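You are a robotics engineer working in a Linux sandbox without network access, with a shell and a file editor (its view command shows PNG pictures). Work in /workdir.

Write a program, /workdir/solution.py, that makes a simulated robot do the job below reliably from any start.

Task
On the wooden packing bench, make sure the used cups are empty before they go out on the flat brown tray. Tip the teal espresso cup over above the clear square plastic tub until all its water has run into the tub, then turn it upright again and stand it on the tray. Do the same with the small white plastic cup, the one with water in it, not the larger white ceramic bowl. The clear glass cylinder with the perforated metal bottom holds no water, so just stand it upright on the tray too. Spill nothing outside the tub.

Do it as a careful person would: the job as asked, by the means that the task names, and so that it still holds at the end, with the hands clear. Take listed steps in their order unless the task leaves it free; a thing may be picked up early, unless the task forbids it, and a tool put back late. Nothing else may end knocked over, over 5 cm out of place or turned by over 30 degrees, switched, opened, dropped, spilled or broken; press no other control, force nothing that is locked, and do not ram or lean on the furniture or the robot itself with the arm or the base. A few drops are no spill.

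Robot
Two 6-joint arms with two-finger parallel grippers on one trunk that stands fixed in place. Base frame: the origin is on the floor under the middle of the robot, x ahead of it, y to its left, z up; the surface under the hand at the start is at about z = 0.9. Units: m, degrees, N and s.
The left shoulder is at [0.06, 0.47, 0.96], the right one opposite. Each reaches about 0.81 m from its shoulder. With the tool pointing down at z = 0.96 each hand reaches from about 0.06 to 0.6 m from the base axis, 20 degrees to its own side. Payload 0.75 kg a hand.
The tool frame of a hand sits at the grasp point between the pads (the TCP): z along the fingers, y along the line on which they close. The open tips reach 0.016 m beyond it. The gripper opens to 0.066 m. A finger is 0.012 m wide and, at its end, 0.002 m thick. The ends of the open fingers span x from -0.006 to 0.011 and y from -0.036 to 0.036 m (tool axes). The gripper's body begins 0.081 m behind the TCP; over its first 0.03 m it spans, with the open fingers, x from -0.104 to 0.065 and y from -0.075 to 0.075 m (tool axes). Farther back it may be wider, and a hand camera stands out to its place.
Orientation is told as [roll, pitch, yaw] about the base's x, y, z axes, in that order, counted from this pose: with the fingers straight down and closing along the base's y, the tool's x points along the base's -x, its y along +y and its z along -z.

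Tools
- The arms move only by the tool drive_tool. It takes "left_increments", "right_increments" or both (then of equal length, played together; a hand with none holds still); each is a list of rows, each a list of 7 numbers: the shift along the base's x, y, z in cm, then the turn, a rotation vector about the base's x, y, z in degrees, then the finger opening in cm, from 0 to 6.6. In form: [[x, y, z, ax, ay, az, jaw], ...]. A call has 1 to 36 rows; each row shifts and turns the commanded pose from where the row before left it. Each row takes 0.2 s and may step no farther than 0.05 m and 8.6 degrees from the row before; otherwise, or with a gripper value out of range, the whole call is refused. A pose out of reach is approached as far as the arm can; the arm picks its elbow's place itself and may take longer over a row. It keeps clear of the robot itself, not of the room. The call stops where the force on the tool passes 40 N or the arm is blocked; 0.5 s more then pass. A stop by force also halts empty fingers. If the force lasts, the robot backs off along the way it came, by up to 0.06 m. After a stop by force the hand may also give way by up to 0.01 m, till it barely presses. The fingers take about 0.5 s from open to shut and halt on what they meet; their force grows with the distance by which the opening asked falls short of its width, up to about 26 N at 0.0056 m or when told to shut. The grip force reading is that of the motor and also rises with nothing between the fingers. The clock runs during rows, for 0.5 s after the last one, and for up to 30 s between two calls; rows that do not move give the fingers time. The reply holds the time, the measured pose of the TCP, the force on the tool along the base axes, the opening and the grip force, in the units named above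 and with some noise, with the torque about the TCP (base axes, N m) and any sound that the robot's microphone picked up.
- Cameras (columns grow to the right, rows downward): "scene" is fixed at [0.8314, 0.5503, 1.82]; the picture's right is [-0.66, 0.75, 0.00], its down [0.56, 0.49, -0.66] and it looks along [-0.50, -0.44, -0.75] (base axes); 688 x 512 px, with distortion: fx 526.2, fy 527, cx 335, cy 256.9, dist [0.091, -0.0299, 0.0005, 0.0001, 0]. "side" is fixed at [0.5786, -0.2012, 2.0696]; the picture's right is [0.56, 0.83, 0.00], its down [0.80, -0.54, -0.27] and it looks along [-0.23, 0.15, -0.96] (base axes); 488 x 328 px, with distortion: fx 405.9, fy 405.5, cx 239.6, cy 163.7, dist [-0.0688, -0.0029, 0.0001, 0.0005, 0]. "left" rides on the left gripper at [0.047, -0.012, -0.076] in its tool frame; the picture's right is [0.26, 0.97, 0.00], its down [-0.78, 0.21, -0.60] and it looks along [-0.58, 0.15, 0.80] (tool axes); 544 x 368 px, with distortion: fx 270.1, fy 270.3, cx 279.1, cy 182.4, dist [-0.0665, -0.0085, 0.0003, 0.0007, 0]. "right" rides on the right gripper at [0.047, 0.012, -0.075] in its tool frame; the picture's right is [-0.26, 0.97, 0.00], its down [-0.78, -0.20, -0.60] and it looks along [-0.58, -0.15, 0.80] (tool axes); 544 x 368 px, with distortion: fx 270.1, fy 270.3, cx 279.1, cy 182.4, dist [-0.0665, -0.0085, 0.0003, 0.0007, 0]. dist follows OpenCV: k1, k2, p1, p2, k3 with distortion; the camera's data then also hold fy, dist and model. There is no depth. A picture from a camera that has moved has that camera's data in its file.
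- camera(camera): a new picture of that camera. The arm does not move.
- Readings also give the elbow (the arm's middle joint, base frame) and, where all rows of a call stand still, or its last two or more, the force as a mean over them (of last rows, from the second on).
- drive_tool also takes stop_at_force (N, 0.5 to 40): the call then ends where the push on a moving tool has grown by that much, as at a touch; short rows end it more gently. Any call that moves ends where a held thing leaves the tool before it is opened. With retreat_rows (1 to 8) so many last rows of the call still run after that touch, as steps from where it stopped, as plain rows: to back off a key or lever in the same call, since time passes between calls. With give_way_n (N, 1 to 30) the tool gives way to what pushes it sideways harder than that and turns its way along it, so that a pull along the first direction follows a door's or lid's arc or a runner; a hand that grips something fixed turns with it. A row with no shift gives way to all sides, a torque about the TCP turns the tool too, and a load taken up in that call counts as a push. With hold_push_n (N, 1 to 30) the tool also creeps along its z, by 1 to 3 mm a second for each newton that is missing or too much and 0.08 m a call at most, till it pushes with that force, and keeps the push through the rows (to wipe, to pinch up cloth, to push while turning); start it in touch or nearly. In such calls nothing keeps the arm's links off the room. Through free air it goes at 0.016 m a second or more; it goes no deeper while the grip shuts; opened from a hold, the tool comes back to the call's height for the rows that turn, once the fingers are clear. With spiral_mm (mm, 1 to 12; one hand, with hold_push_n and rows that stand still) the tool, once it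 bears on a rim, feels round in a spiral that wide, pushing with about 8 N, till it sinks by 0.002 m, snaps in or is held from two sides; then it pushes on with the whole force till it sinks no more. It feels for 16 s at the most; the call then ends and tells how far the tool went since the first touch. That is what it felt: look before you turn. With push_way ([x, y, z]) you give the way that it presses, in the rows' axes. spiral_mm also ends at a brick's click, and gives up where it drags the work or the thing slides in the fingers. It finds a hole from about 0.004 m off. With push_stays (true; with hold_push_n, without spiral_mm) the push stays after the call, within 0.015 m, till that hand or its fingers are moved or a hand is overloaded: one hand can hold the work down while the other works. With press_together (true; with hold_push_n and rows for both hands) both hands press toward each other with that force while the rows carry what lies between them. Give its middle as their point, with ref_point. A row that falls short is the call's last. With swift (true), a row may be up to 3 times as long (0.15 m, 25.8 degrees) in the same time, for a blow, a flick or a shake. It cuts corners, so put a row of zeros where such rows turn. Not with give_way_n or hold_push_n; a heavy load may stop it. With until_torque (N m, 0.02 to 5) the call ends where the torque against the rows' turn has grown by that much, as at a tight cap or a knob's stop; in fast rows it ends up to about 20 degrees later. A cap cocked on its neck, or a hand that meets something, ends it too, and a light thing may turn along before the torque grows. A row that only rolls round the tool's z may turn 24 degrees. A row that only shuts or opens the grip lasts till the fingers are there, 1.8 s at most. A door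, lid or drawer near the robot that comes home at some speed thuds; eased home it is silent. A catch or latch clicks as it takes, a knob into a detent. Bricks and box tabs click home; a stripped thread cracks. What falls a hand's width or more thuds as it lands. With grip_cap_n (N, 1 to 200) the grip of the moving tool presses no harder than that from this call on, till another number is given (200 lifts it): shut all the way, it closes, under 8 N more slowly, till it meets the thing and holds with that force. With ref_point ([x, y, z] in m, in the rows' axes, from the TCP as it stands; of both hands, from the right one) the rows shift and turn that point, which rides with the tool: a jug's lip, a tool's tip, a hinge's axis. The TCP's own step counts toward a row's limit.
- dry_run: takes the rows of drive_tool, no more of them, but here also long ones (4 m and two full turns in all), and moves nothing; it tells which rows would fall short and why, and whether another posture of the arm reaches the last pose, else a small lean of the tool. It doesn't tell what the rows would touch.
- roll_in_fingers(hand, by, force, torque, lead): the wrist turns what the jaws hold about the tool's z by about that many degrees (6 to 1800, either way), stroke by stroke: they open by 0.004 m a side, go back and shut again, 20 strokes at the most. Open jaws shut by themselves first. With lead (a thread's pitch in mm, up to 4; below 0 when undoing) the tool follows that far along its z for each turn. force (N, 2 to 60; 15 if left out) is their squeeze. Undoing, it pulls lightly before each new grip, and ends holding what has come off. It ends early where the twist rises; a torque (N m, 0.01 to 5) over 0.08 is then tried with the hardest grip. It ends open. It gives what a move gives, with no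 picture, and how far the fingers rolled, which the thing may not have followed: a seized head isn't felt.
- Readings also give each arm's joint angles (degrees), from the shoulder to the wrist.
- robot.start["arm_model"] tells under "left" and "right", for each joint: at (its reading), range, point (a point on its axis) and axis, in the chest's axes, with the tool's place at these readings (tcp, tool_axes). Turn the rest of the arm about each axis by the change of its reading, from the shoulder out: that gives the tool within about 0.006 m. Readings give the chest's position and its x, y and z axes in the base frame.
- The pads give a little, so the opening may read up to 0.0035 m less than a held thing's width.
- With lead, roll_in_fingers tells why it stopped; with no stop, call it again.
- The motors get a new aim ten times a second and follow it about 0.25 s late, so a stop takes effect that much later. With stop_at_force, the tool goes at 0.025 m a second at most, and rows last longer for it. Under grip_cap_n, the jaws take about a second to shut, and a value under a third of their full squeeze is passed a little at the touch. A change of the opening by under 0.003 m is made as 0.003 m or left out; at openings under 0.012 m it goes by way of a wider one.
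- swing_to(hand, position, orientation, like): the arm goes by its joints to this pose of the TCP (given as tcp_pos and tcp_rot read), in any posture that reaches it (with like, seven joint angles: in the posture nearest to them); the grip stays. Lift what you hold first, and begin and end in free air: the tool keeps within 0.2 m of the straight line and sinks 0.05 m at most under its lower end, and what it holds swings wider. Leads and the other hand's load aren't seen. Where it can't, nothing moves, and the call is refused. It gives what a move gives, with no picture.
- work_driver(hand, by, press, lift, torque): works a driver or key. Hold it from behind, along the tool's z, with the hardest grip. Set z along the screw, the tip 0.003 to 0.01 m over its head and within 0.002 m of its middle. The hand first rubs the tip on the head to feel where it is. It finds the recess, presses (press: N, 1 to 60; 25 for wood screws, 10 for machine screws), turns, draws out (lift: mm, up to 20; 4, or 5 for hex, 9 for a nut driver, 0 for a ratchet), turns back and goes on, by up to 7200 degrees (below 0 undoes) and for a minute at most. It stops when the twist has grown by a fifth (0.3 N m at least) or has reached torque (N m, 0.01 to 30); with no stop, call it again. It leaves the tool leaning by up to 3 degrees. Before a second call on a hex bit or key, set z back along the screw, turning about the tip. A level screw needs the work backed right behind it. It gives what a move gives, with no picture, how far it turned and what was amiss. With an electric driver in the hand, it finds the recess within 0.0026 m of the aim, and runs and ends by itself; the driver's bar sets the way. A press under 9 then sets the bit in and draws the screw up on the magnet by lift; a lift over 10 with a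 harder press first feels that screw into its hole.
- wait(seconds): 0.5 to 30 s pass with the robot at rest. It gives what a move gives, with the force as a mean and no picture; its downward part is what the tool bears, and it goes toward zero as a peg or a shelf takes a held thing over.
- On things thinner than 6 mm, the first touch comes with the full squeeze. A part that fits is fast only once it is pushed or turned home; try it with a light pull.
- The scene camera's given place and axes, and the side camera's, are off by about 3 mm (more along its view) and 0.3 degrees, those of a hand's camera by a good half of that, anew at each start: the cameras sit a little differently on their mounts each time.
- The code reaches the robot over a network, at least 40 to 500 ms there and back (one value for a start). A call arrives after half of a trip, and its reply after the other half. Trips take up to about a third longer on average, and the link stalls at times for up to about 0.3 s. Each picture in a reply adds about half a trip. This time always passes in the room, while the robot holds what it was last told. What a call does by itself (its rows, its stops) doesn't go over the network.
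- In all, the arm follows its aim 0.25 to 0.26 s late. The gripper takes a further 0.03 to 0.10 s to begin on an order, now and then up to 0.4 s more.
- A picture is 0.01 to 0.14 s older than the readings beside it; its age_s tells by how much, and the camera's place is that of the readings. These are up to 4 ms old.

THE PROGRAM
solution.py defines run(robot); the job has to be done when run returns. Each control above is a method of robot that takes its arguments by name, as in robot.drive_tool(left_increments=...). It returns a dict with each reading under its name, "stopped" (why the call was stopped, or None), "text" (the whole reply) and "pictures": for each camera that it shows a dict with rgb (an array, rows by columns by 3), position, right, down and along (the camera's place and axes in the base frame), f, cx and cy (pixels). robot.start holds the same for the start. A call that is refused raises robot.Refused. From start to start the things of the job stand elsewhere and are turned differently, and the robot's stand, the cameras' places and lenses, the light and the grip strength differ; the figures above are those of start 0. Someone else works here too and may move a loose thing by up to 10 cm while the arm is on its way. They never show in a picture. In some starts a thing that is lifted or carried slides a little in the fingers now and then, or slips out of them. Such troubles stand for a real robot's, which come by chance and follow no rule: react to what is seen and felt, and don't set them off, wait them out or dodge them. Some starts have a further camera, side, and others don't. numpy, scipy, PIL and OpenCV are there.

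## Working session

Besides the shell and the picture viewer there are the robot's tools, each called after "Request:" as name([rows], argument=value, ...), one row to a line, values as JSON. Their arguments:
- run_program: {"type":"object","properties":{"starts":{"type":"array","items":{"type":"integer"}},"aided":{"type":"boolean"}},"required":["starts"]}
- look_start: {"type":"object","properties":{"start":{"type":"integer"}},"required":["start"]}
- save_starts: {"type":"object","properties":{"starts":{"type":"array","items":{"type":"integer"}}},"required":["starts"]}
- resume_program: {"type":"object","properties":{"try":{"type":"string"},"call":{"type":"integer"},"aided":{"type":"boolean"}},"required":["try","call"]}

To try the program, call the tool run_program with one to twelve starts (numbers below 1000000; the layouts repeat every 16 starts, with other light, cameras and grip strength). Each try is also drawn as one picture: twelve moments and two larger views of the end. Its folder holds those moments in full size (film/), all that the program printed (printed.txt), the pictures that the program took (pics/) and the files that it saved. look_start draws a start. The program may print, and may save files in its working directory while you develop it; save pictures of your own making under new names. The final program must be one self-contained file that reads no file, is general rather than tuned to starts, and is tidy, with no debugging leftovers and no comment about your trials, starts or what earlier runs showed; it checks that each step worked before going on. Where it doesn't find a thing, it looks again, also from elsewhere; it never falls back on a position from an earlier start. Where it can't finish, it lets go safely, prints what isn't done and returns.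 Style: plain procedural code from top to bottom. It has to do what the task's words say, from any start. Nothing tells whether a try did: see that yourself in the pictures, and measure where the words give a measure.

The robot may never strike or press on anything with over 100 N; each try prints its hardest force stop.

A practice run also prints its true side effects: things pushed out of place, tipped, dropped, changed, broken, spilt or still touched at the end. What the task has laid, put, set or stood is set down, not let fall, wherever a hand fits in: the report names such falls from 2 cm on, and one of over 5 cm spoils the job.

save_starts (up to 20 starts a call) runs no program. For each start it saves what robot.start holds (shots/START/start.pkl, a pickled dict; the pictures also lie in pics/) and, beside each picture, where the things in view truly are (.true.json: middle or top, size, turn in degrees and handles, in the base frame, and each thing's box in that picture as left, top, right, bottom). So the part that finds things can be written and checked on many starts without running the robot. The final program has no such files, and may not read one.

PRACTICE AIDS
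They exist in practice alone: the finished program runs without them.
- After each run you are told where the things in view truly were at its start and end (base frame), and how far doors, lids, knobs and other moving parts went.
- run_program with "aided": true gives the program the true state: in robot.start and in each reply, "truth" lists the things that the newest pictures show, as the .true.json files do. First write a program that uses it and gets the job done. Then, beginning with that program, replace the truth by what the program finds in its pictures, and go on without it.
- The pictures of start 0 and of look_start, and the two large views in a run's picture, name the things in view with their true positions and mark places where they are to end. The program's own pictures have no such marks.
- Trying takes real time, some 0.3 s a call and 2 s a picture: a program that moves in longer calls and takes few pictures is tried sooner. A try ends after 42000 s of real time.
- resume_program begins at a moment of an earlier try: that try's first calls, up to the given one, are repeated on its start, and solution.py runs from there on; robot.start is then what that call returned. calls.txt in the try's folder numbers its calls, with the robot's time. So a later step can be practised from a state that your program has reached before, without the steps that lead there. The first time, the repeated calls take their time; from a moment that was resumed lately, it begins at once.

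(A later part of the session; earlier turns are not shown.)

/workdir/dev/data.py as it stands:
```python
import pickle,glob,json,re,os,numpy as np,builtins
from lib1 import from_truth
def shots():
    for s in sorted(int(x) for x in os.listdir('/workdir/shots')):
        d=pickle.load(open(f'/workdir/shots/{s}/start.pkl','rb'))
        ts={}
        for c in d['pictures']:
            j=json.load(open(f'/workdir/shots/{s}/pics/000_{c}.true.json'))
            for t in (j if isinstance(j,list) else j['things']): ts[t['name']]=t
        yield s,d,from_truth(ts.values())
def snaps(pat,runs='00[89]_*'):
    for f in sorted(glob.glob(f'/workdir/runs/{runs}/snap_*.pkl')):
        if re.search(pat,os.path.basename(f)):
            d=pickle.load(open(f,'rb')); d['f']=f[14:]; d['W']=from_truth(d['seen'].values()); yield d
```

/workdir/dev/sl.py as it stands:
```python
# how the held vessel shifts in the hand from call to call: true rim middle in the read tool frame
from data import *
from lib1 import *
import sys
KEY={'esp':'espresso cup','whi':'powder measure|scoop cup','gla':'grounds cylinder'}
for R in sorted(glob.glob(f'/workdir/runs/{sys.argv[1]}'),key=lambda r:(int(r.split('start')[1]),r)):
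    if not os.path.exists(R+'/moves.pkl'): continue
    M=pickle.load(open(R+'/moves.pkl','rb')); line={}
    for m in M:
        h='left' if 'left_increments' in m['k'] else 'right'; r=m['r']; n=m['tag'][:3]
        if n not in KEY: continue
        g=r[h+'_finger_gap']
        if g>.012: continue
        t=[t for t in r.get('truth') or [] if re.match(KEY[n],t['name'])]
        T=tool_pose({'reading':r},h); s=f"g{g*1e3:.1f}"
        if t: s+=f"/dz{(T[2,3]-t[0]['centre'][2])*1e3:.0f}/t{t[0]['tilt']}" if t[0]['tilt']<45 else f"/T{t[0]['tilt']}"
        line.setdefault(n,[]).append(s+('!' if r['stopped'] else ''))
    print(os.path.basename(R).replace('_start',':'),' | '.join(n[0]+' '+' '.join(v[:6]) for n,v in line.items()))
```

Request:
run_program(starts=[23,113,130,131,133,135,136,139,141,142,143,144], aided=true)

```text
start 23: the program ran to its end; ended at 69 s after 40 calls; force stops 0; side effects: none; picture: runs/017_start23/film.png
truly, at the start (base frame, m): espresso cup middle [0.343, -0.276, 0.928], turned -20.0 degrees; food tub middle [0.439, -0.067, 0.947], turned 88.0 degrees; serving tray middle [0.43, 0.22, 0.908], turned 90.0 degrees; powder measure middle [0.487, -0.229, 0.923], turned 68.0 degrees; grounds cylinder middle [0.409, 0.46, 0.942], turned -154.0 degrees; bench brush middle [0.6, 0.57, 0.907], turned -82.0 degrees; probe thermometer middle [0.599, 0.343, 0.909], turned -100.0 degrees; passed stamp middle [0.6, -0.325, 0.935], turned -90.0 degrees; decaf stamp middle [0.6, -0.25, 0.935], turned -90.0 degrees
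truly, at the end (base frame, m): espresso cup middle [0.454, 0.125, 0.932], turned -3.0 degrees; food tub middle [0.439, -0.067, 0.947], turned 88.0 degrees; serving tray middle [0.432, 0.222, 0.908], turned 90.0 degrees; powder measure middle [0.337, 0.121, 0.927], turned 101.0 degrees; grounds cylinder middle [0.389, 0.307, 0.946], turned -173.0 degrees; bench brush middle [0.6, 0.57, 0.907], turned -82.0 degrees; probe thermometer middle [0.599, 0.343, 0.909], turned -100.0 degrees; passed stamp middle [0.6, -0.325, 0.935], turned -90.0 degrees; decaf stamp middle [0.6, -0.25, 0.935], turned -90.0 degrees
truly, parts that move: kitchen scale tare button slides from 0 (shut) to 2 (open) mm: -0 at the start, -0 to -0 on the way, -0 at the end

start 113: the program ran to its end; ended at 72 s after 40 calls; force stops 0; side effects: none; picture: runs/017_start113/film.png
truly, at the start (base frame, m): espresso cup middle [0.513, -0.496, 0.928], turned -80.0 degrees; food tub middle [0.546, -0.265, 0.947], turned 90.0 degrees; serving tray middle [0.48, 0.02, 0.908], turned 90.0 degrees; powder measure middle [0.518, -0.396, 0.923], turned 5.0 degrees; grounds cylinder middle [0.46, 0.374, 0.942], turned 91.0 degrees; decaf stamp middle [0.65, -0.45, 0.935], turned -90.0 degrees; passed stamp middle [0.65, -0.525, 0.935], turned -90.0 degrees; bench brush middle [0.65, 0.37, 0.907], turned -82.0 degrees
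truly, at the end (base frame, m): espresso cup middle [0.523, -0.095, 0.932], turned -89.0 degrees; food tub middle [0.546, -0.265, 0.947], turned 91.0 degrees; serving tray middle [0.48, 0.02, 0.908], turned 90.0 degrees; powder measure middle [0.412, -0.086, 0.927], turned 10.0 degrees; grounds cylinder middle [0.427, 0.108, 0.946], turned 48.0 degrees; decaf stamp middle [0.65, -0.45, 0.935], turned -90.0 degrees; passed stamp middle [0.65, -0.525, 0.935], turned -90.0 degrees; bench brush middle [0.65, 0.37, 0.907], turned -82.0 degrees; cupping bowl middle [0.68, 0.56, 0.931], turned -90.0 degrees
truly, parts that move: kitchen scale tare button slides from 0 (shut) to 2 (open) mm: -0 at the start, -0 to -0 on the way, -0 at the end

start 130: the program ran to its end; ended at 69 s after 32 calls; force stops 0; side effects: none; picture: runs/017_start130/film.png
truly, at the start (base frame, m): espresso cup middle [0.391, -0.442, 0.928], turned -6.0 degrees; food tub middle [0.449, -0.272, 0.947], turned -67.0 degrees; serving tray middle [0.43, 0.02, 0.908], turned 90.0 degrees; powder measure middle [0.5, -0.427, 0.923], turned -168.0 degrees; grounds cylinder middle [0.511, 0.283, 0.942], turned 1.0 degrees; decaf stamp middle [0.6, -0.45, 0.935], turned -90.0 degrees; passed stamp middle [0.6, -0.525, 0.935], turned -90.0 degrees; bench brush middle [0.6, 0.37, 0.907], turned -82.0 degrees; cupping bowl middle [0.63, 0.56, 0.931], turned -90.0 degrees; cupping bowl middle [0.63, 0.665, 0.931], turned -90.0 degrees
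truly, at the end (base frame, m): espresso cup middle [0.477, -0.098, 0.932], turned -55.0 degrees; food tub middle [0.449, -0.272, 0.947], turned -67.0 degrees; serving tray middle [0.43, 0.02, 0.908], turned 90.0 degrees; powder measure middle [0.371, -0.079, 0.927], turned -164.0 degrees; grounds cylinder middle [0.391, 0.128, 0.946], turned -46.0 degrees; decaf stamp middle [0.6, -0.45, 0.935], turned -90.0 degrees; passed stamp middle [0.6, -0.525, 0.935], turned -90.0 degrees; bench brush middle [0.6, 0.37, 0.907], turned -82.0 degrees; cupping bowl middle [0.63, 0.56, 0.931], turned -90.0 degrees; cupping bowl middle [0.63, 0.665, 0.931], turned -90.0 degrees
truly, parts that move: print key slides from 0 (shut) to 3 (open) mm: -0 at the start, -0 to -0 on the way, -0 at the end; grinder crank turns from 0 (shut) to 360 (open) degrees: -0 at the start, -0 to -0 on the way, -0 at the end

start 131: the program ran to its end; ended at 70 s after 32 calls; force stops 0; side effects: none; picture: runs/017_start131/film.png
truly, at the start (base frame, m): espresso cup middle [0.439, -0.403, 0.928], turned 72.0 degrees; food tub middle [0.49, -0.2, 0.947], turned 90.0 degrees; serving tray middle [0.48, 0.07, 0.908], turned 90.0 degrees; powder measure middle [0.577, -0.453, 0.923], turned 19.0 degrees; grounds cylinder middle [0.419, 0.402, 0.942], turned 69.0 degrees; passed stamp middle [0.65, -0.475, 0.935], turned -90.0 degrees; decaf stamp middle [0.65, -0.4, 0.935], turned -90.0 degrees; bench brush middle [0.65, 0.42, 0.907], turned -82.0 degrees
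truly, at the end (base frame, m): espresso cup middle [0.4, 0.058, 0.932], turned 141.0 degrees; food tub middle [0.49, -0.2, 0.947], turned 90.0 degrees; serving tray middle [0.481, 0.071, 0.908], turned 90.0 degrees; powder measure middle [0.407, -0.035, 0.927], turned 83.0 degrees; grounds cylinder middle [0.459, 0.156, 0.946], turned 57.0 degrees; passed stamp middle [0.65, -0.475, 0.935], turned -90.0 degrees; decaf stamp middle [0.65, -0.4, 0.935], turned -90.0 degrees; bench brush middle [0.65, 0.42, 0.907], turned -82.0 degrees
truly, parts that move: kitchen scale tare button slides from 0 (shut) to 2 (open) mm: -0 at the start, -0 to -0 on the way, -0 at the end; print key slides from 0 (shut) to 3 (open) mm: -0 at the start, -0 to -0 on the way, -0 at the end

start 133: the program ran to its end; ended at 76 s after 40 calls; force stops 0; side effects: none; picture: runs/017_start133/film.png
truly, at the start (base frame, m): espresso cup middle [0.361, -0.454, 0.928], turned 34.0 degrees; food tub middle [0.489, -0.282, 0.947], turned -4.0 degrees; serving tray middle [0.43, 0.02, 0.908], turned 90.0 degrees; powder measure middle [0.518, -0.495, 0.923], turned 158.0 degrees; grounds cylinder middle [0.386, 0.358, 0.942], turned -4.0 degrees; decaf stamp middle [0.6, -0.45, 0.935], turned -90.0 degrees; passed stamp middle [0.6, -0.525, 0.935], turned -90.0 degrees; bench brush middle [0.6, 0.37, 0.907], turned -82.0 degrees; cupping bowl middle [0.63, 0.56, 0.931], turned -90.0 degrees; cupping bowl middle [0.63, 0.665, 0.931], turned -90.0 degrees
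truly, at the end (base frame, m): espresso cup middle [0.391, 0.018, 0.932], turned 145.0 degrees; food tub middle [0.489, -0.282, 0.947], turned -4.0 degrees; serving tray middle [0.43, 0.02, 0.908], turned 90.0 degrees; powder measure middle [0.366, -0.073, 0.927], turned -150.0 degrees; grounds cylinder middle [0.433, 0.118, 0.946], turned -5.0 degrees; decaf stamp middle [0.6, -0.45, 0.935], turned -90.0 degrees; passed stamp middle [0.6, -0.525, 0.935], turned -90.0 degrees; bench brush middle [0.6, 0.37, 0.907], turned -82.0 degrees; cupping bowl middle [0.63, 0.56, 0.931], turned -90.0 degrees; cupping bowl middle [0.63, 0.665, 0.931], turned -90.0 degrees
truly, parts that move: kitchen scale tare button slides from 0 (shut) to 2 (open) mm: -0 at the start, -0 to -0 on the way, -0 at the end; print key slides from 0 (shut) to 3 (open) mm: -0 at the start, -0 to -0 on the way, -0 at the end

start 135: the program ran to its end; ended at 71 s after 49 calls; force stops 0; side effects: espresso cup tipped; spilled 20 ml or g; espresso cup was dropped, not set down; something was spilt; picture: runs/017_start135/film.png
truly, at the start (base frame, m): espresso cup middle [0.343, -0.276, 0.928], turned -20.0 degrees; food tub middle [0.439, -0.067, 0.947], turned 88.0 degrees; serving tray middle [0.43, 0.22, 0.908], turned 90.0 degrees; powder measure middle [0.487, -0.229, 0.923], turned 68.0 degrees; grounds cylinder middle [0.409, 0.46, 0.942], turned -154.0 degrees; bench brush middle [0.6, 0.57, 0.907], turned -82.0 degrees; probe thermometer middle [0.599, 0.343, 0.909], turned -100.0 degrees; passed stamp middle [0.6, -0.325, 0.935], turned -90.0 degrees; decaf stamp middle [0.6, -0.25, 0.935], turned -90.0 degrees
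truly, at the end (base frame, m): 
Not done: the espresso cup has not been emptied into the tub.
Not done: the espresso cup is not seen standing on the tray.

start 136: the program ran to its end; ended at 72 s after 40 calls; force stops 0; side effects: none; picture: runs/017_start136/film.png
truly, at the start (base frame, m): espresso cup middle [0.381, -0.454, 0.928], turned -84.0 degrees; food tub middle [0.39, -0.2, 0.947], turned 90.0 degrees; serving tray middle [0.38, 0.07, 0.908], turned 90.0 degrees; powder measure middle [0.325, -0.339, 0.923], turned 66.0 degrees; grounds cylinder middle [0.337, 0.452, 0.942], turned -76.0 degrees; passed stamp middle [0.55, -0.475, 0.935], turned -90.0 degrees; decaf stamp middle [0.55, -0.4, 0.935], turned -90.0 degrees; bench brush middle [0.55, 0.42, 0.907], turned -82.0 degrees; cupping bowl middle [0.58, 0.61, 0.931], turned -90.0 degrees; probe thermometer middle [0.549, 0.193, 0.909], turned -100.0 degrees; ink pad middle [0.67, -0.52, 0.908], turned -90.0 degrees; cupping bowl middle [0.58, 0.715, 0.931], turned -90.0 degrees; index card middle [0.58, -0.24, 0.901], turned -87.0 degrees
truly, at the end (base frame, m): espresso cup middle [0.428, -0.035, 0.932], turned -76.0 degrees; food tub middle [0.39, -0.2, 0.947], turned 90.0 degrees; serving tray middle [0.38, 0.07, 0.908], turned 90.0 degrees; powder measure middle [0.317, -0.003, 0.927], turned 72.0 degrees; grounds cylinder middle [0.334, 0.157, 0.946], turned -115.0 degrees; passed stamp middle [0.55, -0.475, 0.935], turned -90.0 degrees; decaf stamp middle [0.55, -0.4, 0.935], turned -90.0 degrees; bench brush middle [0.55, 0.42, 0.907], turned -82.0 degrees; cupping bowl middle [0.58, 0.61, 0.931], turned -90.0 degrees; probe thermometer middle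 [0.549, 0.193, 0.909], turned -100.0 degrees; cupping bowl middle [0.58, 0.715, 0.931], turned -90.0 degrees; ink pad middle [0.67, -0.52, 0.908], turned -90.0 degrees; index card middle [0.58, -0.24, 0.901], turned -87.0 degrees

start 139: the program ran to its end; ended at 74 s after 32 calls; force stops 0; side effects: none; picture: runs/017_start139/film.png
truly, at the start (base frame, m): espresso cup middle [0.312, -0.357, 0.928], turned 73.0 degrees; food tub middle [0.448, -0.104, 0.947], turned 98.0 degrees; serving tray middle [0.38, 0.17, 0.908], turned 90.0 degrees; powder measure middle [0.403, -0.252, 0.923], turned 69.0 degrees; grounds cylinder middle [0.32, 0.491, 0.942], turned -43.0 degrees; passed stamp middle [0.55, -0.375, 0.935], turned -90.0 degrees; bench brush middle [0.55, 0.52, 0.907], turned -82.0 degrees; probe thermometer middle [0.549, 0.293, 0.909], turned -100.0 degrees; decaf stamp middle [0.55, -0.3, 0.935], turned -90.0 degrees; cupping bowl middle [0.58, 0.71, 0.931], turned -90.0 degrees; ink pad middle [0.67, -0.42, 0.908], turned -90.0 degrees
truly, at the end (base frame, m): espresso cup middle [0.42, 0.072, 0.932], turned -116.0 degrees; food tub middle [0.448, -0.104, 0.947], turned 98.0 degrees; serving tray middle [0.38, 0.171, 0.908], turned 90.0 degrees; powder measure middle [0.31, 0.07, 0.927], turned 62.0 degrees; grounds cylinder middle [0.339, 0.252, 0.946], turned -81.0 degrees; bench brush middle [0.55, 0.52, 0.907], turned -82.0 degrees; passed stamp middle [0.55, -0.375, 0.935], turned -90.0 degrees; probe thermometer middle [0.549, 0.293, 0.909], turned -100.0 degrees; decaf stamp middle [0.55, -0.3, 0.935], turned -90.0 degrees; cupping bowl middle [0.58, 0.71, 0.931], turned -90.0 degrees; ink pad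 middle [0.67, -0.42, 0.908], turned -90.0 degrees

start 141: the program ran to its end; ended at 176 s after 124 calls; force stops 0; side effects: drip cylinder is still touched; picture: runs/017_start141/film.png
truly, at the start (base frame, m): espresso cup middle [0.413, -0.466, 0.928], turned 96.0 degrees; food tub middle [0.49, -0.3, 0.947], turned 90.0 degrees; serving tray middle [0.48, -0.03, 0.908], turned 90.0 degrees; powder measure middle [0.554, -0.538, 0.923], turned -55.0 degrees; grounds cylinder middle [0.435, 0.224, 0.942], turned 162.0 degrees; decaf stamp middle [0.65, -0.5, 0.935], turned -90.0 degrees; passed stamp middle [0.65, -0.575, 0.935], turned -90.0 degrees; cupping bowl middle [0.68, 0.51, 0.931], turned -90.0 degrees
truly, at the end (base frame, m): espresso cup middle [0.435, -0.029, 0.932], turned 134.0 degrees; food tub middle [0.49, -0.3, 0.947], turned 90.0 degrees; serving tray middle [0.481, -0.031, 0.908], turned 90.0 degrees; powder measure middle [0.404, -0.127, 0.927], turned 8.0 degrees; grounds cylinder middle [0.294, 0.465, 1.127], turned 166.0 degrees; decaf stamp middle [0.65, -0.5, 0.935], turned -90.0 degrees; passed stamp middle [0.65, -0.575, 0.935], turned -90.0 degrees; cupping bowl middle [0.68, 0.51, 0.931], turned -90.0 degrees
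truly, parts that move: print key slides from 0 (shut) to 3 (open) mm: -0 at the start, -0 to -0 on the way, -0 at the end
Not done: the glass is not seen standing on the tray.

start 142: the program ran to its end; ended at 69 s after 32 calls; force stops 0; side effects: none; picture: runs/017_start142/film.png
truly, at the start (base frame, m): espresso cup middle [0.393, -0.419, 0.928], turned -27.0 degrees; food tub middle [0.428, -0.277, 0.947], turned 179.0 degrees; serving tray middle [0.43, 0.02, 0.908], turned 90.0 degrees; powder measure middle [0.505, -0.482, 0.923], turned -79.0 degrees; grounds cylinder middle [0.422, 0.311, 0.942], turned 40.0 degrees; decaf stamp middle [0.6, -0.45, 0.935], turned -90.0 degrees; passed stamp middle [0.6, -0.525, 0.935], turned -90.0 degrees; bench brush middle [0.6, 0.37, 0.907], turned -82.0 degrees; cupping bowl middle [0.63, 0.56, 0.931], turned -90.0 degrees; cupping bowl middle [0.63, 0.665, 0.931], turned -90.0 degrees
truly, at the end (base frame, m): espresso cup middle [0.481, -0.1, 0.932], turned -61.0 degrees; food tub middle [0.428, -0.277, 0.947], turned 179.0 degrees; serving tray middle [0.43, 0.02, 0.908], turned 90.0 degrees; powder measure middle [0.369, -0.052, 0.927], turned -41.0 degrees; grounds cylinder middle [0.382, 0.104, 0.946], turned 24.0 degrees; decaf stamp middle [0.6, -0.45, 0.935], turned -90.0 degrees; passed stamp middle [0.6, -0.525, 0.935], turned -90.0 degrees; bench brush middle [0.6, 0.37, 0.907], turned -82.0 degrees; cupping bowl middle [0.63, 0.56, 0.931], turned -90.0 degrees

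start 143: the program ran to its end; ended at 68 s after 40 calls; force stops 0; side effects: none; picture: runs/017_start143/film.png
truly, at the start (base frame, m): espresso cup middle [0.387, -0.414, 0.928], turned 143.0 degrees; food tub middle [0.458, -0.153, 0.947], turned -177.0 degrees; serving tray middle [0.4, 0.199, 0.908], turned -91.0 degrees; powder measure middle [0.459, -0.276, 0.923], turned 1.0 degrees; grounds cylinder middle [0.355, 0.458, 0.942], turned -17.0 degrees; passed stamp middle [0.6, -0.425, 0.935], turned -90.0 degrees; bench brush middle [0.6, 0.47, 0.907], turned -82.0 degrees; decaf stamp middle [0.6, -0.35, 0.935], turned -90.0 degrees; probe thermometer middle [0.599, 0.243, 0.909], turned -100.0 degrees; cupping bowl middle [0.63, 0.66, 0.931], turned -90.0 degrees
truly, at the end (base frame, m): espresso cup middle [0.438, 0.075, 0.932], turned -104.0 degrees; food tub middle [0.458, -0.153, 0.947], turned -177.0 degrees; serving tray middle [0.4, 0.199, 0.908], turned -91.0 degrees; powder measure middle [0.331, 0.079, 0.927], turned 14.0 degrees; grounds cylinder middle [0.349, 0.292, 0.946], turned -31.0 degrees; passed stamp middle [0.6, -0.425, 0.935], turned -90.0 degrees; bench brush middle [0.6, 0.47, 0.907], turned -82.0 degrees; decaf stamp middle [0.6, -0.35, 0.935], turned -90.0 degrees; probe thermometer middle [0.599, 0.243, 0.909], turned -100.0 degrees; cupping bowl middle [0.63, 0.66, 0.931], turned -90.0 degrees
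truly, parts that move: kitchen scale tare button slides from 0 (shut) to 2 (open) mm: -0 at the start, -0 to -0 on the way, -0 at the end

start 144: the program ran to its end; ended at 74 s after 32 calls; force stops 0; side effects: none; picture: runs/017_start144/film.png
truly, at the start (base frame, m): espresso cup middle [0.282, -0.254, 0.928], turned 96.0 degrees; food tub middle [0.463, -0.11, 0.947], turned 90.0 degrees; serving tray middle [0.38, 0.17, 0.908], turned 90.0 degrees; powder measure middle [0.402, -0.35, 0.923], turned -29.0 degrees; grounds cylinder middle [0.41, 0.53, 0.942], turned 100.0 degrees; passed stamp middle [0.55, -0.375, 0.935], turned -90.0 degrees; bench brush middle [0.55, 0.52, 0.907], turned -82.0 degrees; probe thermometer middle [0.549, 0.293, 0.909], turned -100.0 degrees; decaf stamp middle [0.55, -0.3, 0.935], turned -90.0 degrees; cupping bowl middle [0.58, 0.71, 0.931], turned -90.0 degrees; ink pad middle [0.67, -0.42, 0.908], turned -90.0 degrees
truly, at the end (base frame, m): espresso cup middle [0.374, 0.104, 0.932], turned 90.0 degrees; food tub middle [0.463, -0.11, 0.947], turned 90.0 degrees; serving tray middle [0.38, 0.17, 0.908], turned 90.0 degrees; powder measure middle [0.287, 0.05, 0.927], turned 21.0 degrees; grounds cylinder middle [0.332, 0.253, 0.946], turned 56.0 degrees; passed stamp middle [0.55, -0.375, 0.935], turned -90.0 degrees; bench brush middle [0.55, 0.52, 0.907], turned -82.0 degrees; probe thermometer middle [0.549, 0.293, 0.909], turned -100.0 degrees; decaf stamp middle [0.55, -0.3, 0.935], turned -90.0 degrees; cupping bowl middle [0.58, 0.71, 0.931], turned -90.0 degrees; ink pad middle [0.67, -0.42, 0.908], turned -90.0 degrees
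```

```bash
cd /workdir/runs; cut -c1-260 017_start135/log.txt | head -50; echo; cd ../dev; python3 sl.py '017*'
```

```text
   find tray 2 0.21 top [2.41 2.07] (array([0.432, 0.225, 0.9  ]), 0) ('err', array([2., 5., 0.]), 0)
   find tub 2 0.21 top [1.87 2.37] (array([ 0.444, -0.061,  0.9  ]), 0) ('err', array([ 5.,  6., -0.]), -88)
   find espresso cup 4 0.21 top [1.74 1.7  0.35 1.84] (array([ 0.333, -0.264,  0.956]), -20) ('err', array([3., 8., 0.]), 0)
   find white cup 4 0.21 top [1.5  1.55 0.59 0.92] (array([ 0.49 , -0.221,  0.945]), 0) ('err', array([3., 8., 0.]), -68)
   find glass 4 0.21 top [1.18 1.71 1.71 0.57] (array([0.41 , 0.462, 0.985]), 0) ('err', array([1., 2., 0.]), 154)
1 esp-closein rows14 t 5.4 right [0.2902, -0.2984, 1.0024] [-11.4, -43.9, 85.2] lag [-0. -1.  4.] F [0.1, -3.6, 7.9] gap 0.0341 [12.5, -29.7, 0.0, 140.4, 48.4, 52.0, -93.3]  
   find espresso cup hand 0.035 top [1.89] (array([ 0.333, -0.279,  0.965]), -15) ('err', array([ 3., -7.,  9.]), 5)
   find tub 2 0.13 top [1.85 2.35] (array([ 0.444, -0.061,  0.9  ]), 0) ('err', array([5., 6., 0.]), -88)
5 esp-closein rows8 t 8.3 right [0.3062, -0.2696, 0.9615] [-11.5, -44.1, 85.3] lag [-1.  0.  5.] F [1.8, -2.8, 9.0] gap 0.0073 [19.2, -20.0, 0.0, 142.2, 57.0, 40.3, -101.1]  
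      truth espresso cup [0.342, -0.277, 0.93] -22.0 3 [0.899, 0.961]
6 esp-pour rows11 t 11.3 right [0.3913, -0.0876, 1.0983] [-10.2, -43.7, 107.7] lag [-11. -21.  -2.] F [7.5, 4.6, 5.6] gap 0.0 [35.6, 11.2, 0.0, 79.3, 39.9, 67.5, -76.5] stopped in row 10 (right hand): the held thing left the tool; the commanded pose is now the
      truth espresso cup [0.435, -0.265, 0.928] 60.0 180 [0.9, 0.956]
7 esp-letgo-withdraw rows8 t 13.7 right [0.3969, -0.117, 1.1692] [-8.8, -43.3, 106.8] lag [  4.   2. -11.] F [-3.9, -0.7, -10.1] gap 0.0341 [31.8, 11.1, 0.0, 65.4, 38.4, 81.7, -69.8]  
   find espresso cup 3 0.13 top [0.76 1.01 0.6 ] None 
11 esp-search rows16 t 17.9 right [0.3068, -0.599, 1.1372] [0.0, -0.8, 45.7] lag [-3.  1.  7.] F [-10.4, 6.9, -9.5] gap 0.0341 [-28.1, -13.8, 0.0, 90.0, 0.8, 103.5, -73.7]  
   find espresso cup 3 0.13 top [0.76 1.02 0.1 ] None 
15 esp-search rows11 t 21.1 right [0.3256, -0.3339, 1.137] [-0.7, -0.2, 35.7] lag [-4. -4.  7.] F [-11.2, -6.6, -12.4] gap 0.0341 [27.6, -10.1, 0.0, 86.4, -0.7, 103.5, -8.3]  
   find espresso cup 3 0.13 top [0.78 1.03 1.04] None 
19 esp-search rows15 t 25.0 right [0.328, -0.2535, 1.136] [-1.4, -0.7, -44.2] lag [-2. -4.  6.] F [-11.6, -10.5, -13.1] gap 0.0341 [39.4, -0.2, 0.0, 75.6, -0.9, 105.8, 83.4]  
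   find espresso cup 3 0.13 top [0.79 1.   0.8 ] None 
23 whi-closein rows15 t 29.1 right [0.4406, -0.2317, 1.0038] [-1.3, -37.7, 53.3] lag [-3. -1. 11.] F [1.7, 0.4, 7.0] gap 0.0341 [25.2, -1.2, 0.0, 110.6, 25.3, 38.6, -43.1]  
   find white cup hand 0.035 top [1.41] (array([ 0.487, -0.234,  0.948]), 0) ('err', array([ 0., -5.,  3.]), -68)
   find tub 2 0.13 top [1.84 2.33] (array([ 0.444, -0.061,  0.9  ]), 0) ('err', array([5., 6., 0.]), -88)
27 whi-closein rows8 t 32.2 right [0.4623, -0.215, 0.952] [-1.2, -37.6, 53.0] lag [-2. -3. 10.] F [-2.8, -2.8, 5.9] gap 0.0035 [26.2, 7.4, 0.0, 110.4, 30.0, 30.8, -48.1]  
      truth white cup [0.485, -0.227, 0.924] 69.0 6 [0.898, 0.95]
28 whi-closein rows7 t 34.8 right [0.4629, -0.2147, 0.944] [-1.3, -37.7, 53.2] lag [-2. -2.  2.] F [2.8, 0.3, 5.5] gap 0.0055 [26.2, 8.1, 0.0, 111.0, 31.4, 29.5, -49.9]  
      truth espresso cup [0.433, -0.264, 0.928] 65.0 180 [0.9, 0.956]
      truth white cup [0.483, -0.228, 0.924] 64.0 6 [0.898, 0.951]
29 whi-pour rows10 t 37.4 right [0.4294, -0.0364, 1.081] [-1.8, -36.7, 29.3] lag [-3. -4. -8.] F [-11.8, -18.7, -10.1] gap 0.0051 [55.4, 21.0, 0.0, 64.8, -19.1, 62.5, 30.7]  
   find tub 2 0.13 top [1.86 0.98] (array([ 0.441, -0.061,  0.9  ]), 0) ('err', array([2., 6., 0.]), -88)
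32 whi-pour rows24 t 43.1 right [0.4763, -0.071, 1.0641] [73.6, 56.5, -11.7] lag [-1. -0. -7.] F [6.1, 4.7, 3.6] gap 0.0051 [25.5, 26.8, 0.0, 83.8, 89.6, 65.1, 38.9]  
33 whi-stand rows29 t 49.5 right [0.3298, 0.1204, 0.9726] [-1.5, -36.5, 63.4] lag [-2. -4. -9.] F [-10.2, -24.8, -4.8] gap 0.0051 [66.4, 38.1, 0.0, 57.0, -4.4, 48.6, 5.3]  
   find tray 2 0.13 top [1.94 1.85] (array([0.43 , 0.225, 0.9  ]), 0) ('err', array([-0.,  5.,  0.]), 0)
36 whi-stand-setdown-withdraw rows14 t 53.3 right [0.3209, 0.1024, 0.9992] [-1.6, -35.1, 63.3] lag [  2.   2. -31.] F [12.6, 25.9, 1.7] gap 0.0341 [66.6, 33.5, 0.0, 59.3, -4.4, 52.4, 5.3]  
   find white cup hand 0.035 top [1.29] (array([0.353, 0.11 , 0.951]), 10) ('err', array([-130.,  338.,    0.]), -54)
38 gla-gohome rows15 t 57.1 right [0.2979, -0.471, 1.1528] [-0.5, 0.4, 0.7] lag [-3. -1. -6.] F [-5.2, 0.8, -11.5] gap 0.0341 [0.2, -20.0, 0.0, 92.5, -0.6, 107.9, -0.6]  
39 gla-closein rows6 t 58.9 left [0.4005, 0.4286, 1.0434] [-0.3, -10.2, 0.0] lag [-1.  1.  3.] F [0.4, 1.0, 6.4] gap 0.042 [7.5, -9.5, 0.0, 104.5, -1.1, 75.0, 7.6]  
   find glass hand 0.035 top [1.38] (array([0.405, 0.459, 0.979]), 0) ('err', array([-4., -1., -6.]), 154)
41 gla-closein rows9 t 62.4 left [0.4063, 0.426, 0.9725] [0.0, -10.3, 0.0] lag [-2.  1.  3.] F [3.3, -1.6, 10.3] gap 0.0022 [8.1, -5.7, 0.0, 114.3, -1.7, 61.3, 8.7]  
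42 gla-stand rows8 t 64.6 left [0.3743, 0.2897, 1.0092] [0.0, -9.7, -24.3] lag [-3.  3.  0.] F [-5.7, 3.7, -0.2] gap 0.0022 [30.4, -4.8, 0.0, 105.9, -1.1, 69.3, 6.4]  
   find tray 2 0.13 top [2.2  1.55] (array([0.432, 0.227, 0.9  ]), 0) ('err', array([2., 7., 0.]), 0)
45 gla-stand-setdown-withdraw rows14 t 68.4 left [0.3697, 0.2898, 1.0533] [0.4, -8.2, -24.5] lag [ -1.  -0. -13.] F [2.6, -0.2, -8.2] gap 0.0422 [30.9, -5.5, 0.0, 98.1, -1.3, 79.4, 6.5]  
   find glass hand 0.035 top [1.12] (array([0.386, 0.324, 0.979]), -25) ('err', array([ -23., -136.,   -6.]), 129)
47 gohome rows7 t 70.5 left [0.3038, 0.4691, 1.1515] [0.0, 1.5, 0.1] lag [ 3. -0. -7.] F [2.1, -0.9, -7.8] gap 0.0422 [0.2, -18.3, 0.0, 91.3, 0.0, 108.6, 0.3]  
   find tray 2 0.13 top [2.32 2.13] (array([0.432, 0.227, 0.9  ]), 0) ('err', array([2., 7., 0.]), 0)
   find white cup 2 0.03 top [1.19 1.38] (array([0.356, 0.119, 0.945]), 0) ('err', array([-127.,  347.,   -6.]), -64)
   find glass 2 0.03 top [1.46 1.46] (array([0.389, 0.323, 0.985]), 0) ('err', array([ -20., -137.,    0.]), 154)
   find tray 2 0.13 top [2.32 2.13] (array([0.432, 0.227, 0.9  ]), 0) ('err', array([2., 7., 0.]), 0)
   find white cup 2 0.03 top [1.18 1.39] (array([0.355, 0.118, 0.945]), 0) ('err', array([-128.,  346.,   -6.]), -64)
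   find glass 2 0.03 top [1.47 1.48] (array([0.389, 0.324, 0.985]), 0) ('err', array([ -20., -136.,    0.]), 154)

017:23 e g7.3/dz30/t6 g6.2/dz38/t3 g5.9/T107 g5.9/dz31/t7 | w g6.2/dz17/t8 g5.7/dz16/t7 g3.0/T100 g3.0/dz23/t10 | g g2.7/dz27/t5 g2.7/dz26/t5
017:113 e g5.7/dz27/t5 g5.0/dz33/t5 g5.0/T108 g5.0/dz32/t4 | w g4.5/dz17/t4 g3.2/dz19/t5 g3.2/T107 g3.0/dz19/t5 | g g3.0/dz26/t4 g3.0/dz27/t4
017:130 e g7.6/dz14/t5 g6.8/dz28/t1 g6.8/T114 g6.5/dz27/t3 | w g6.8/dz9/t3 g6.5/dz4/t4 g6.5/T111 g6.5/dz12/t2 | g g4.3/dz38/t1 g4.0/dz40/t4
017:131 e g4.5/dz24/t5 g4.4/dz24/t7 g4.3/T108 g4.2/dz27/t4 | w g4.4/dz20/t7 g4.0/dz20/t6 g4.0/T108 g4.0/dz22/t3 | g g3.5/dz29/t0 g3.4/dz30/t1
017:133 e g6.4/dz24/t3 g4.9/dz26/t11 g4.8/T104 g3.5/dz26/t14 | w g4.3/dz15/t5 g2.8/dz18/t6 g2.1/T105 g1.8/dz25/t14 | g g4.6/dz30/t0 g4.5/dz31/t4
017:135 e g7.3/dz31/t3 g0.0/T180! | w g3.5/dz28/t6 g5.5/dz20/t6 g5.1 g5.1 g5.1 | g g2.2 g2.2
017:136 e g6.1/dz27/t4 g6.1/dz22/t7 g6.1/T108 g6.1/dz24/t6 | w g3.6/dz21/t5 g2.5/dz20/t5 g2.5/T112 g2.5/dz25/t3 | g g3.0/dz38/t2 g3.0/dz39/t1
017:139 e g7.7/dz19/t3 g6.7/dz26/t3 g5.7/T103 g5.5/dz20/t15 | w g5.0/dz15/t1 g3.5/dz19/t4 g3.2/T109 g3.2/dz14/t8 | g g4.5/dz31/t1 g4.0/dz32/t0
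017:141 e g6.3/dz26/t3 g5.9/dz24/t8 g5.7/T107 g5.6/dz27/t6 g5.6/dz28/t6 | w g6.0/dz17/t3 g6.0/dz13/t4 g6.0/T111 g5.8/dz16/t4 | g g2.2/dz35/t0 g0.0/dz72/t19! g0.0/dz35/t18
017:142 e g5.2/dz23/t5 g5.2/dz26/t5 g4.8/T110 g4.8/dz28/t4 | w g5.2/dz21/t3 g4.8/dz22/t2 g4.8/T113 g4.8/dz25/t3 | g g3.0/dz28/t2 g3.0/dz29/t2
017:143 e g7.1/dz18/t8 g5.3/dz19/t11 g5.2/T102 g5.2/dz23/t10 | w g5.8/dz19/t1 g3.8/dz24/t7 g3.8/T111 g2.9/dz23/t12 | g g2.6/dz37/t0 g2.3/dz38/t3
017:144 e g6.2/dz20/t4 g6.2/dz26/t3 g6.2/T114 g6.2/dz25/t4 | w g5.9/dz19/t1 g5.9/dz21/t1 g5.9/T113 g5.9/dz22/t1 | g g4.3/dz30/t3 g4.1/dz31/t2
```

```bash
cd /workdir/runs; grep -n -A200 "gla-closein" 017_start141/log.txt | cut -c1-250 | head -50
```

```text
42:25 gla-closein rows9 t 56.7 left [0.4034, 0.2108, 1.0374] [0.1, -9.6, -29.7] lag [-3.  3. -3.] F [-10.8, 8.1, -3.7] gap 0.042 [37.7, 7.4, 0.0, 85.5, -1.5, 77.6, 8.2]  
43-   find glass hand 0.035 top [1.56] (array([0.438, 0.215, 0.985]), 0) ('err', array([ 3., -9.,  0.]), -162)
44:27 gla-closein rows9 t 59.6 left [0.4234, 0.185, 0.9783] [0.4, -10.5, -30.1] lag [-0.  1.  2.] F [4.5, -2.5, 8.4] gap 0.0022 [38.9, 14.4, 0.0, 87.4, -2.1, 68.0, 9.4]  
45-      truth glass [0.439, 0.216, 0.943] 149.0 0 [0.9, 0.985]
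46-28 gla-stand rows10 t 62.2 left [0.3884, 0.1071, 1.024] [-0.1, -9.8, -63.4] lag [11. 35.  9.] F [7.5, -7.6, 5.6] gap 0.0 [46.7, 19.6, 0.0, 70.7, 2.9, 80.4, -17.0] stopped in row 7 (left hand): the held thing left the tool; the commanded pose is no
47-      truth glass [0.412, 0.177, 0.952] 138.0 19 [0.895, 1.008]
48-29 gla-letgo-withdraw rows8 t 64.6 left [0.3841, 0.1133, 1.122] [0.3, -10.4, -63.8] lag [-1. -1.  4.] F [-14.8, 14.9, -13.8] gap 0.0421 [46.6, 21.3, 0.0, 49.1, 2.8, 99.6, -16.5]  
49-   find glass 2 0.13 top [0.52 0.66] None 
50-32 gla-search rows16 t 68.6 left [0.3095, 0.5979, 1.1368] [-0.1, -1.1, -45.1] lag [-1. -2.  7.] F [-8.5, -5.7, -9.6] gap 0.0421 [-27.9, -13.5, 0.0, 89.8, 1.1, 103.4, -72.7]  
51-   find glass 2 0.13 top [0.49 0.14] None 
52-35 gla-search rows11 t 71.6 left [0.3275, 0.3324, 1.1372] [0.0, -0.6, -35.1] lag [-3.  2.  7.] F [-9.1, 5.5, -7.9] gap 0.0421 [27.2, -9.8, 0.0, 86.1, 0.1, 103.2, -8.0]  
53-   find glass 2 0.13 top [0.52 0.36] None 
54-38 gla-search rows15 t 75.4 left [0.3297, 0.2518, 1.1365] [1.1, -1.2, 44.6] lag [-0.  2.  7.] F [-9.7, 9.2, -11.9] gap 0.0421 [39.7, 0.1, 0.0, 75.1, -1.3, 105.8, 83.9]  
55-   find glass 2 0.13 top [0.49 0.98] None 
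56-41 gohome rows8 t 77.8 left [0.3043, 0.4691, 1.1617] [0.3, 0.1, 0.0] lag [ 4. -1.  4.] F [10.5, -1.0, 7.1] gap 0.0421 [0.5, -18.5, 0.0, 89.5, -0.3, 109.2, 0.4]  
57-   find tray 1 0.13 top [2.43] (array([ 0.475, -0.025,  0.9  ]), 0) ('err', array([-5.,  6.,  0.]), 0)
58-   find espresso cup 1 0.03 top [1.63] (array([ 0.434, -0.03 ,  0.956]), 135) ('err', array([-9.,  9., -4.]), 1)
59-   find white cup 1 0.03 top [1.31] (array([ 0.4  , -0.123,  0.945]), 0) ('err', array([-4.,  4., -4.]), -8)
60:43 gla-closein rows11 t 80.8 left [0.3804, 0.1222, 1.0453] [0.1, -9.9, -67.1] lag [-3.  3.  5.] F [-10.8, 12.0, -5.1] gap 0.0421 [45.9, 16.1, 0.0, 71.9, 3.5, 82.7, -21.5]  
61-   find glass hand 0.035 top [0.93] (array([0.42 , 0.16 , 0.979]), 0) ('err', array([  8., -17., -29.]), -138)
62:45 gla-closein rows7 t 82.8 left [0.4305, 0.1905, 1.0281] [0.5, -8.9, -30.5] lag [ 1. -3. -6.] F [15.3, -12.7, 5.0] gap 0.0421 [37.7, 14.7, 0.0, 77.1, -1.7, 79.4, 7.4]  
63-   find glass hand 0.035 top [1.4] (array([0.417, 0.152, 0.985]), 0) ('err', array([  5., -25., -23.]), -138)
64:47 gla-closein rows8 t 85.8 left [0.4381, 0.1812, 0.986] [0.4, -11.1, -30.0] lag [ 1.  1. 10.] F [0.1, 1.0, 4.9] gap 0.0 [38.2, 16.4, 0.0, 83.0, -2.1, 69.7, 8.7]  
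65-      truth glass [0.419, 0.179, 0.951] 135.0 18 [0.896, 1.007]
66:48 gla-closein-withdraw rows8 t 92.8 left [0.4316, 0.1836, 1.0601] [0.7, -8.5, -30.1] lag [  1.  -1. -10.] F [-1.7, 1.7, -9.5] gap 0.0357 [38.5, 16.3, 0.0, 68.6, -2.0, 86.8, 8.4]  
67-      truth glass [0.428, 0.186, 1.023] 136.0 3 [0.978, 1.068]
68-   find glass 2 0.13 top [1.31 0.8 ] (array([0.382, 0.235, 0.985]), 0) ('err', array([-46.,  49., -83.]), -136)
69:51 gla-closein rows6 t 94.8 left [0.3526, 0.2209, 1.0365] [-0.4, -8.9, -52.1] lag [ 2.  0. -4.] F [12.5, -9.4, 2.9] gap 0.0357 [39.2, -0.7, 0.0, 95.9, 2.4, 76.3, -13.4]  
70-      truth glass [0.348, 0.223, 1.0] 114.0 5 [0.953, 1.047]
71-   find glass hand 0.035 top [0.64] None 
72-   find glass 2 0.13 top [0.81 0.62] None 
73:54 gla-closein-search rows14 t 98.5 left [0.3069, 0.5976, 1.1362] [-0.2, -1.4, -45.0] lag [-3. -2.  6.] F [-8.4, -5.0, -12.0] gap 0.0357 [-28.4, -13.9, 0.0, 90.3, 1.4, 103.4, -73.0]  
74-      truth glass [0.302, 0.596, 1.099] 120.0 5 [1.053, 1.145]
75-   find glass 2 0.13 top [0.14 0.18] None 
76:57 gla-closein-search rows11 t 101.5 left [0.3269, 0.3305, 1.1362] [0.2, -0.3, -34.9] lag [-3.  1.  6.] F [-10.9, 6.4, -10.4] gap 0.0357 [27.7, -9.6, 0.0, 86.1, -0.1, 103.3, -7.3]  
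77-      truth glass [0.318, 0.334, 1.1] 130.0 7 [1.052, 1.148]
78-   find glass 2 0.13 top [0.14 0.48] None 
79:60 gla-closein-search rows15 t 105.3 left [0.3278, 0.2509, 1.1362] [0.9, -1.3, 44.7] lag [-2.  1.  6.] F [-10.1, 8.8, -11.6] gap 0.0357 [40.0, -0.2, 0.0, 75.6, -1.3, 105.4, 84.4]  
80-      truth glass [0.322, 0.249, 1.1] -150.0 6 [1.054, 1.147]
81-   find glass 2 0.13 top [0.44 0.33] None 
82:63 gla-closein rows9 t 107.9 left [0.3677, 0.2033, 1.0499] [0.4, -10.8, -7.1] lag [-2.  1. 10.] F [0.8, -0.6, 5.7] gap 0.0357 [44.3, 3.5, 0.0, 88.3, -6.9, 79.9, 37.9]  
83-      truth glass [0.365, 0.205, 1.012] 159.0 4 [0.967, 1.058]
84-   find glass hand 0.035 top [0.63] None 
85-   find glass 2 0.13 top [0.73 0.6 ] None 
86:66 gla-closein-search rows14 t 111.5 left [0.3087, 0.5994, 1.1377] [-0.3, -1.2, -45.0] lag [-1. -1.  8.] F [-9.1, -4.1, -11.1] gap 0.0357 [-28.3, -13.3, 0.0, 89.5, 1.2, 103.8, -73.1]  
87-      truth glass [0.304, 0.598, 1.101] 120.0 5 [1.054, 1.147]
88-   find glass 2 0.13 top [0.18 0.16] None 
89:69 gla-closein-search rows11 t 114.5 left [0.3277, 0.3324, 1.1374] [-0.1, -0.3, -35.2] lag [-2.  2.  7.] F [-9.5, 5.4, -10.4] gap 0.0357 [27.1, -9.6, 0.0, 85.8, 0.1, 103.5, -8.1]  
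90-      truth glass [0.319, 0.336, 1.101] 130.0 7 [1.053, 1.149]
91-   find glass 2 0.13 top [0.17 0.48] None 
```

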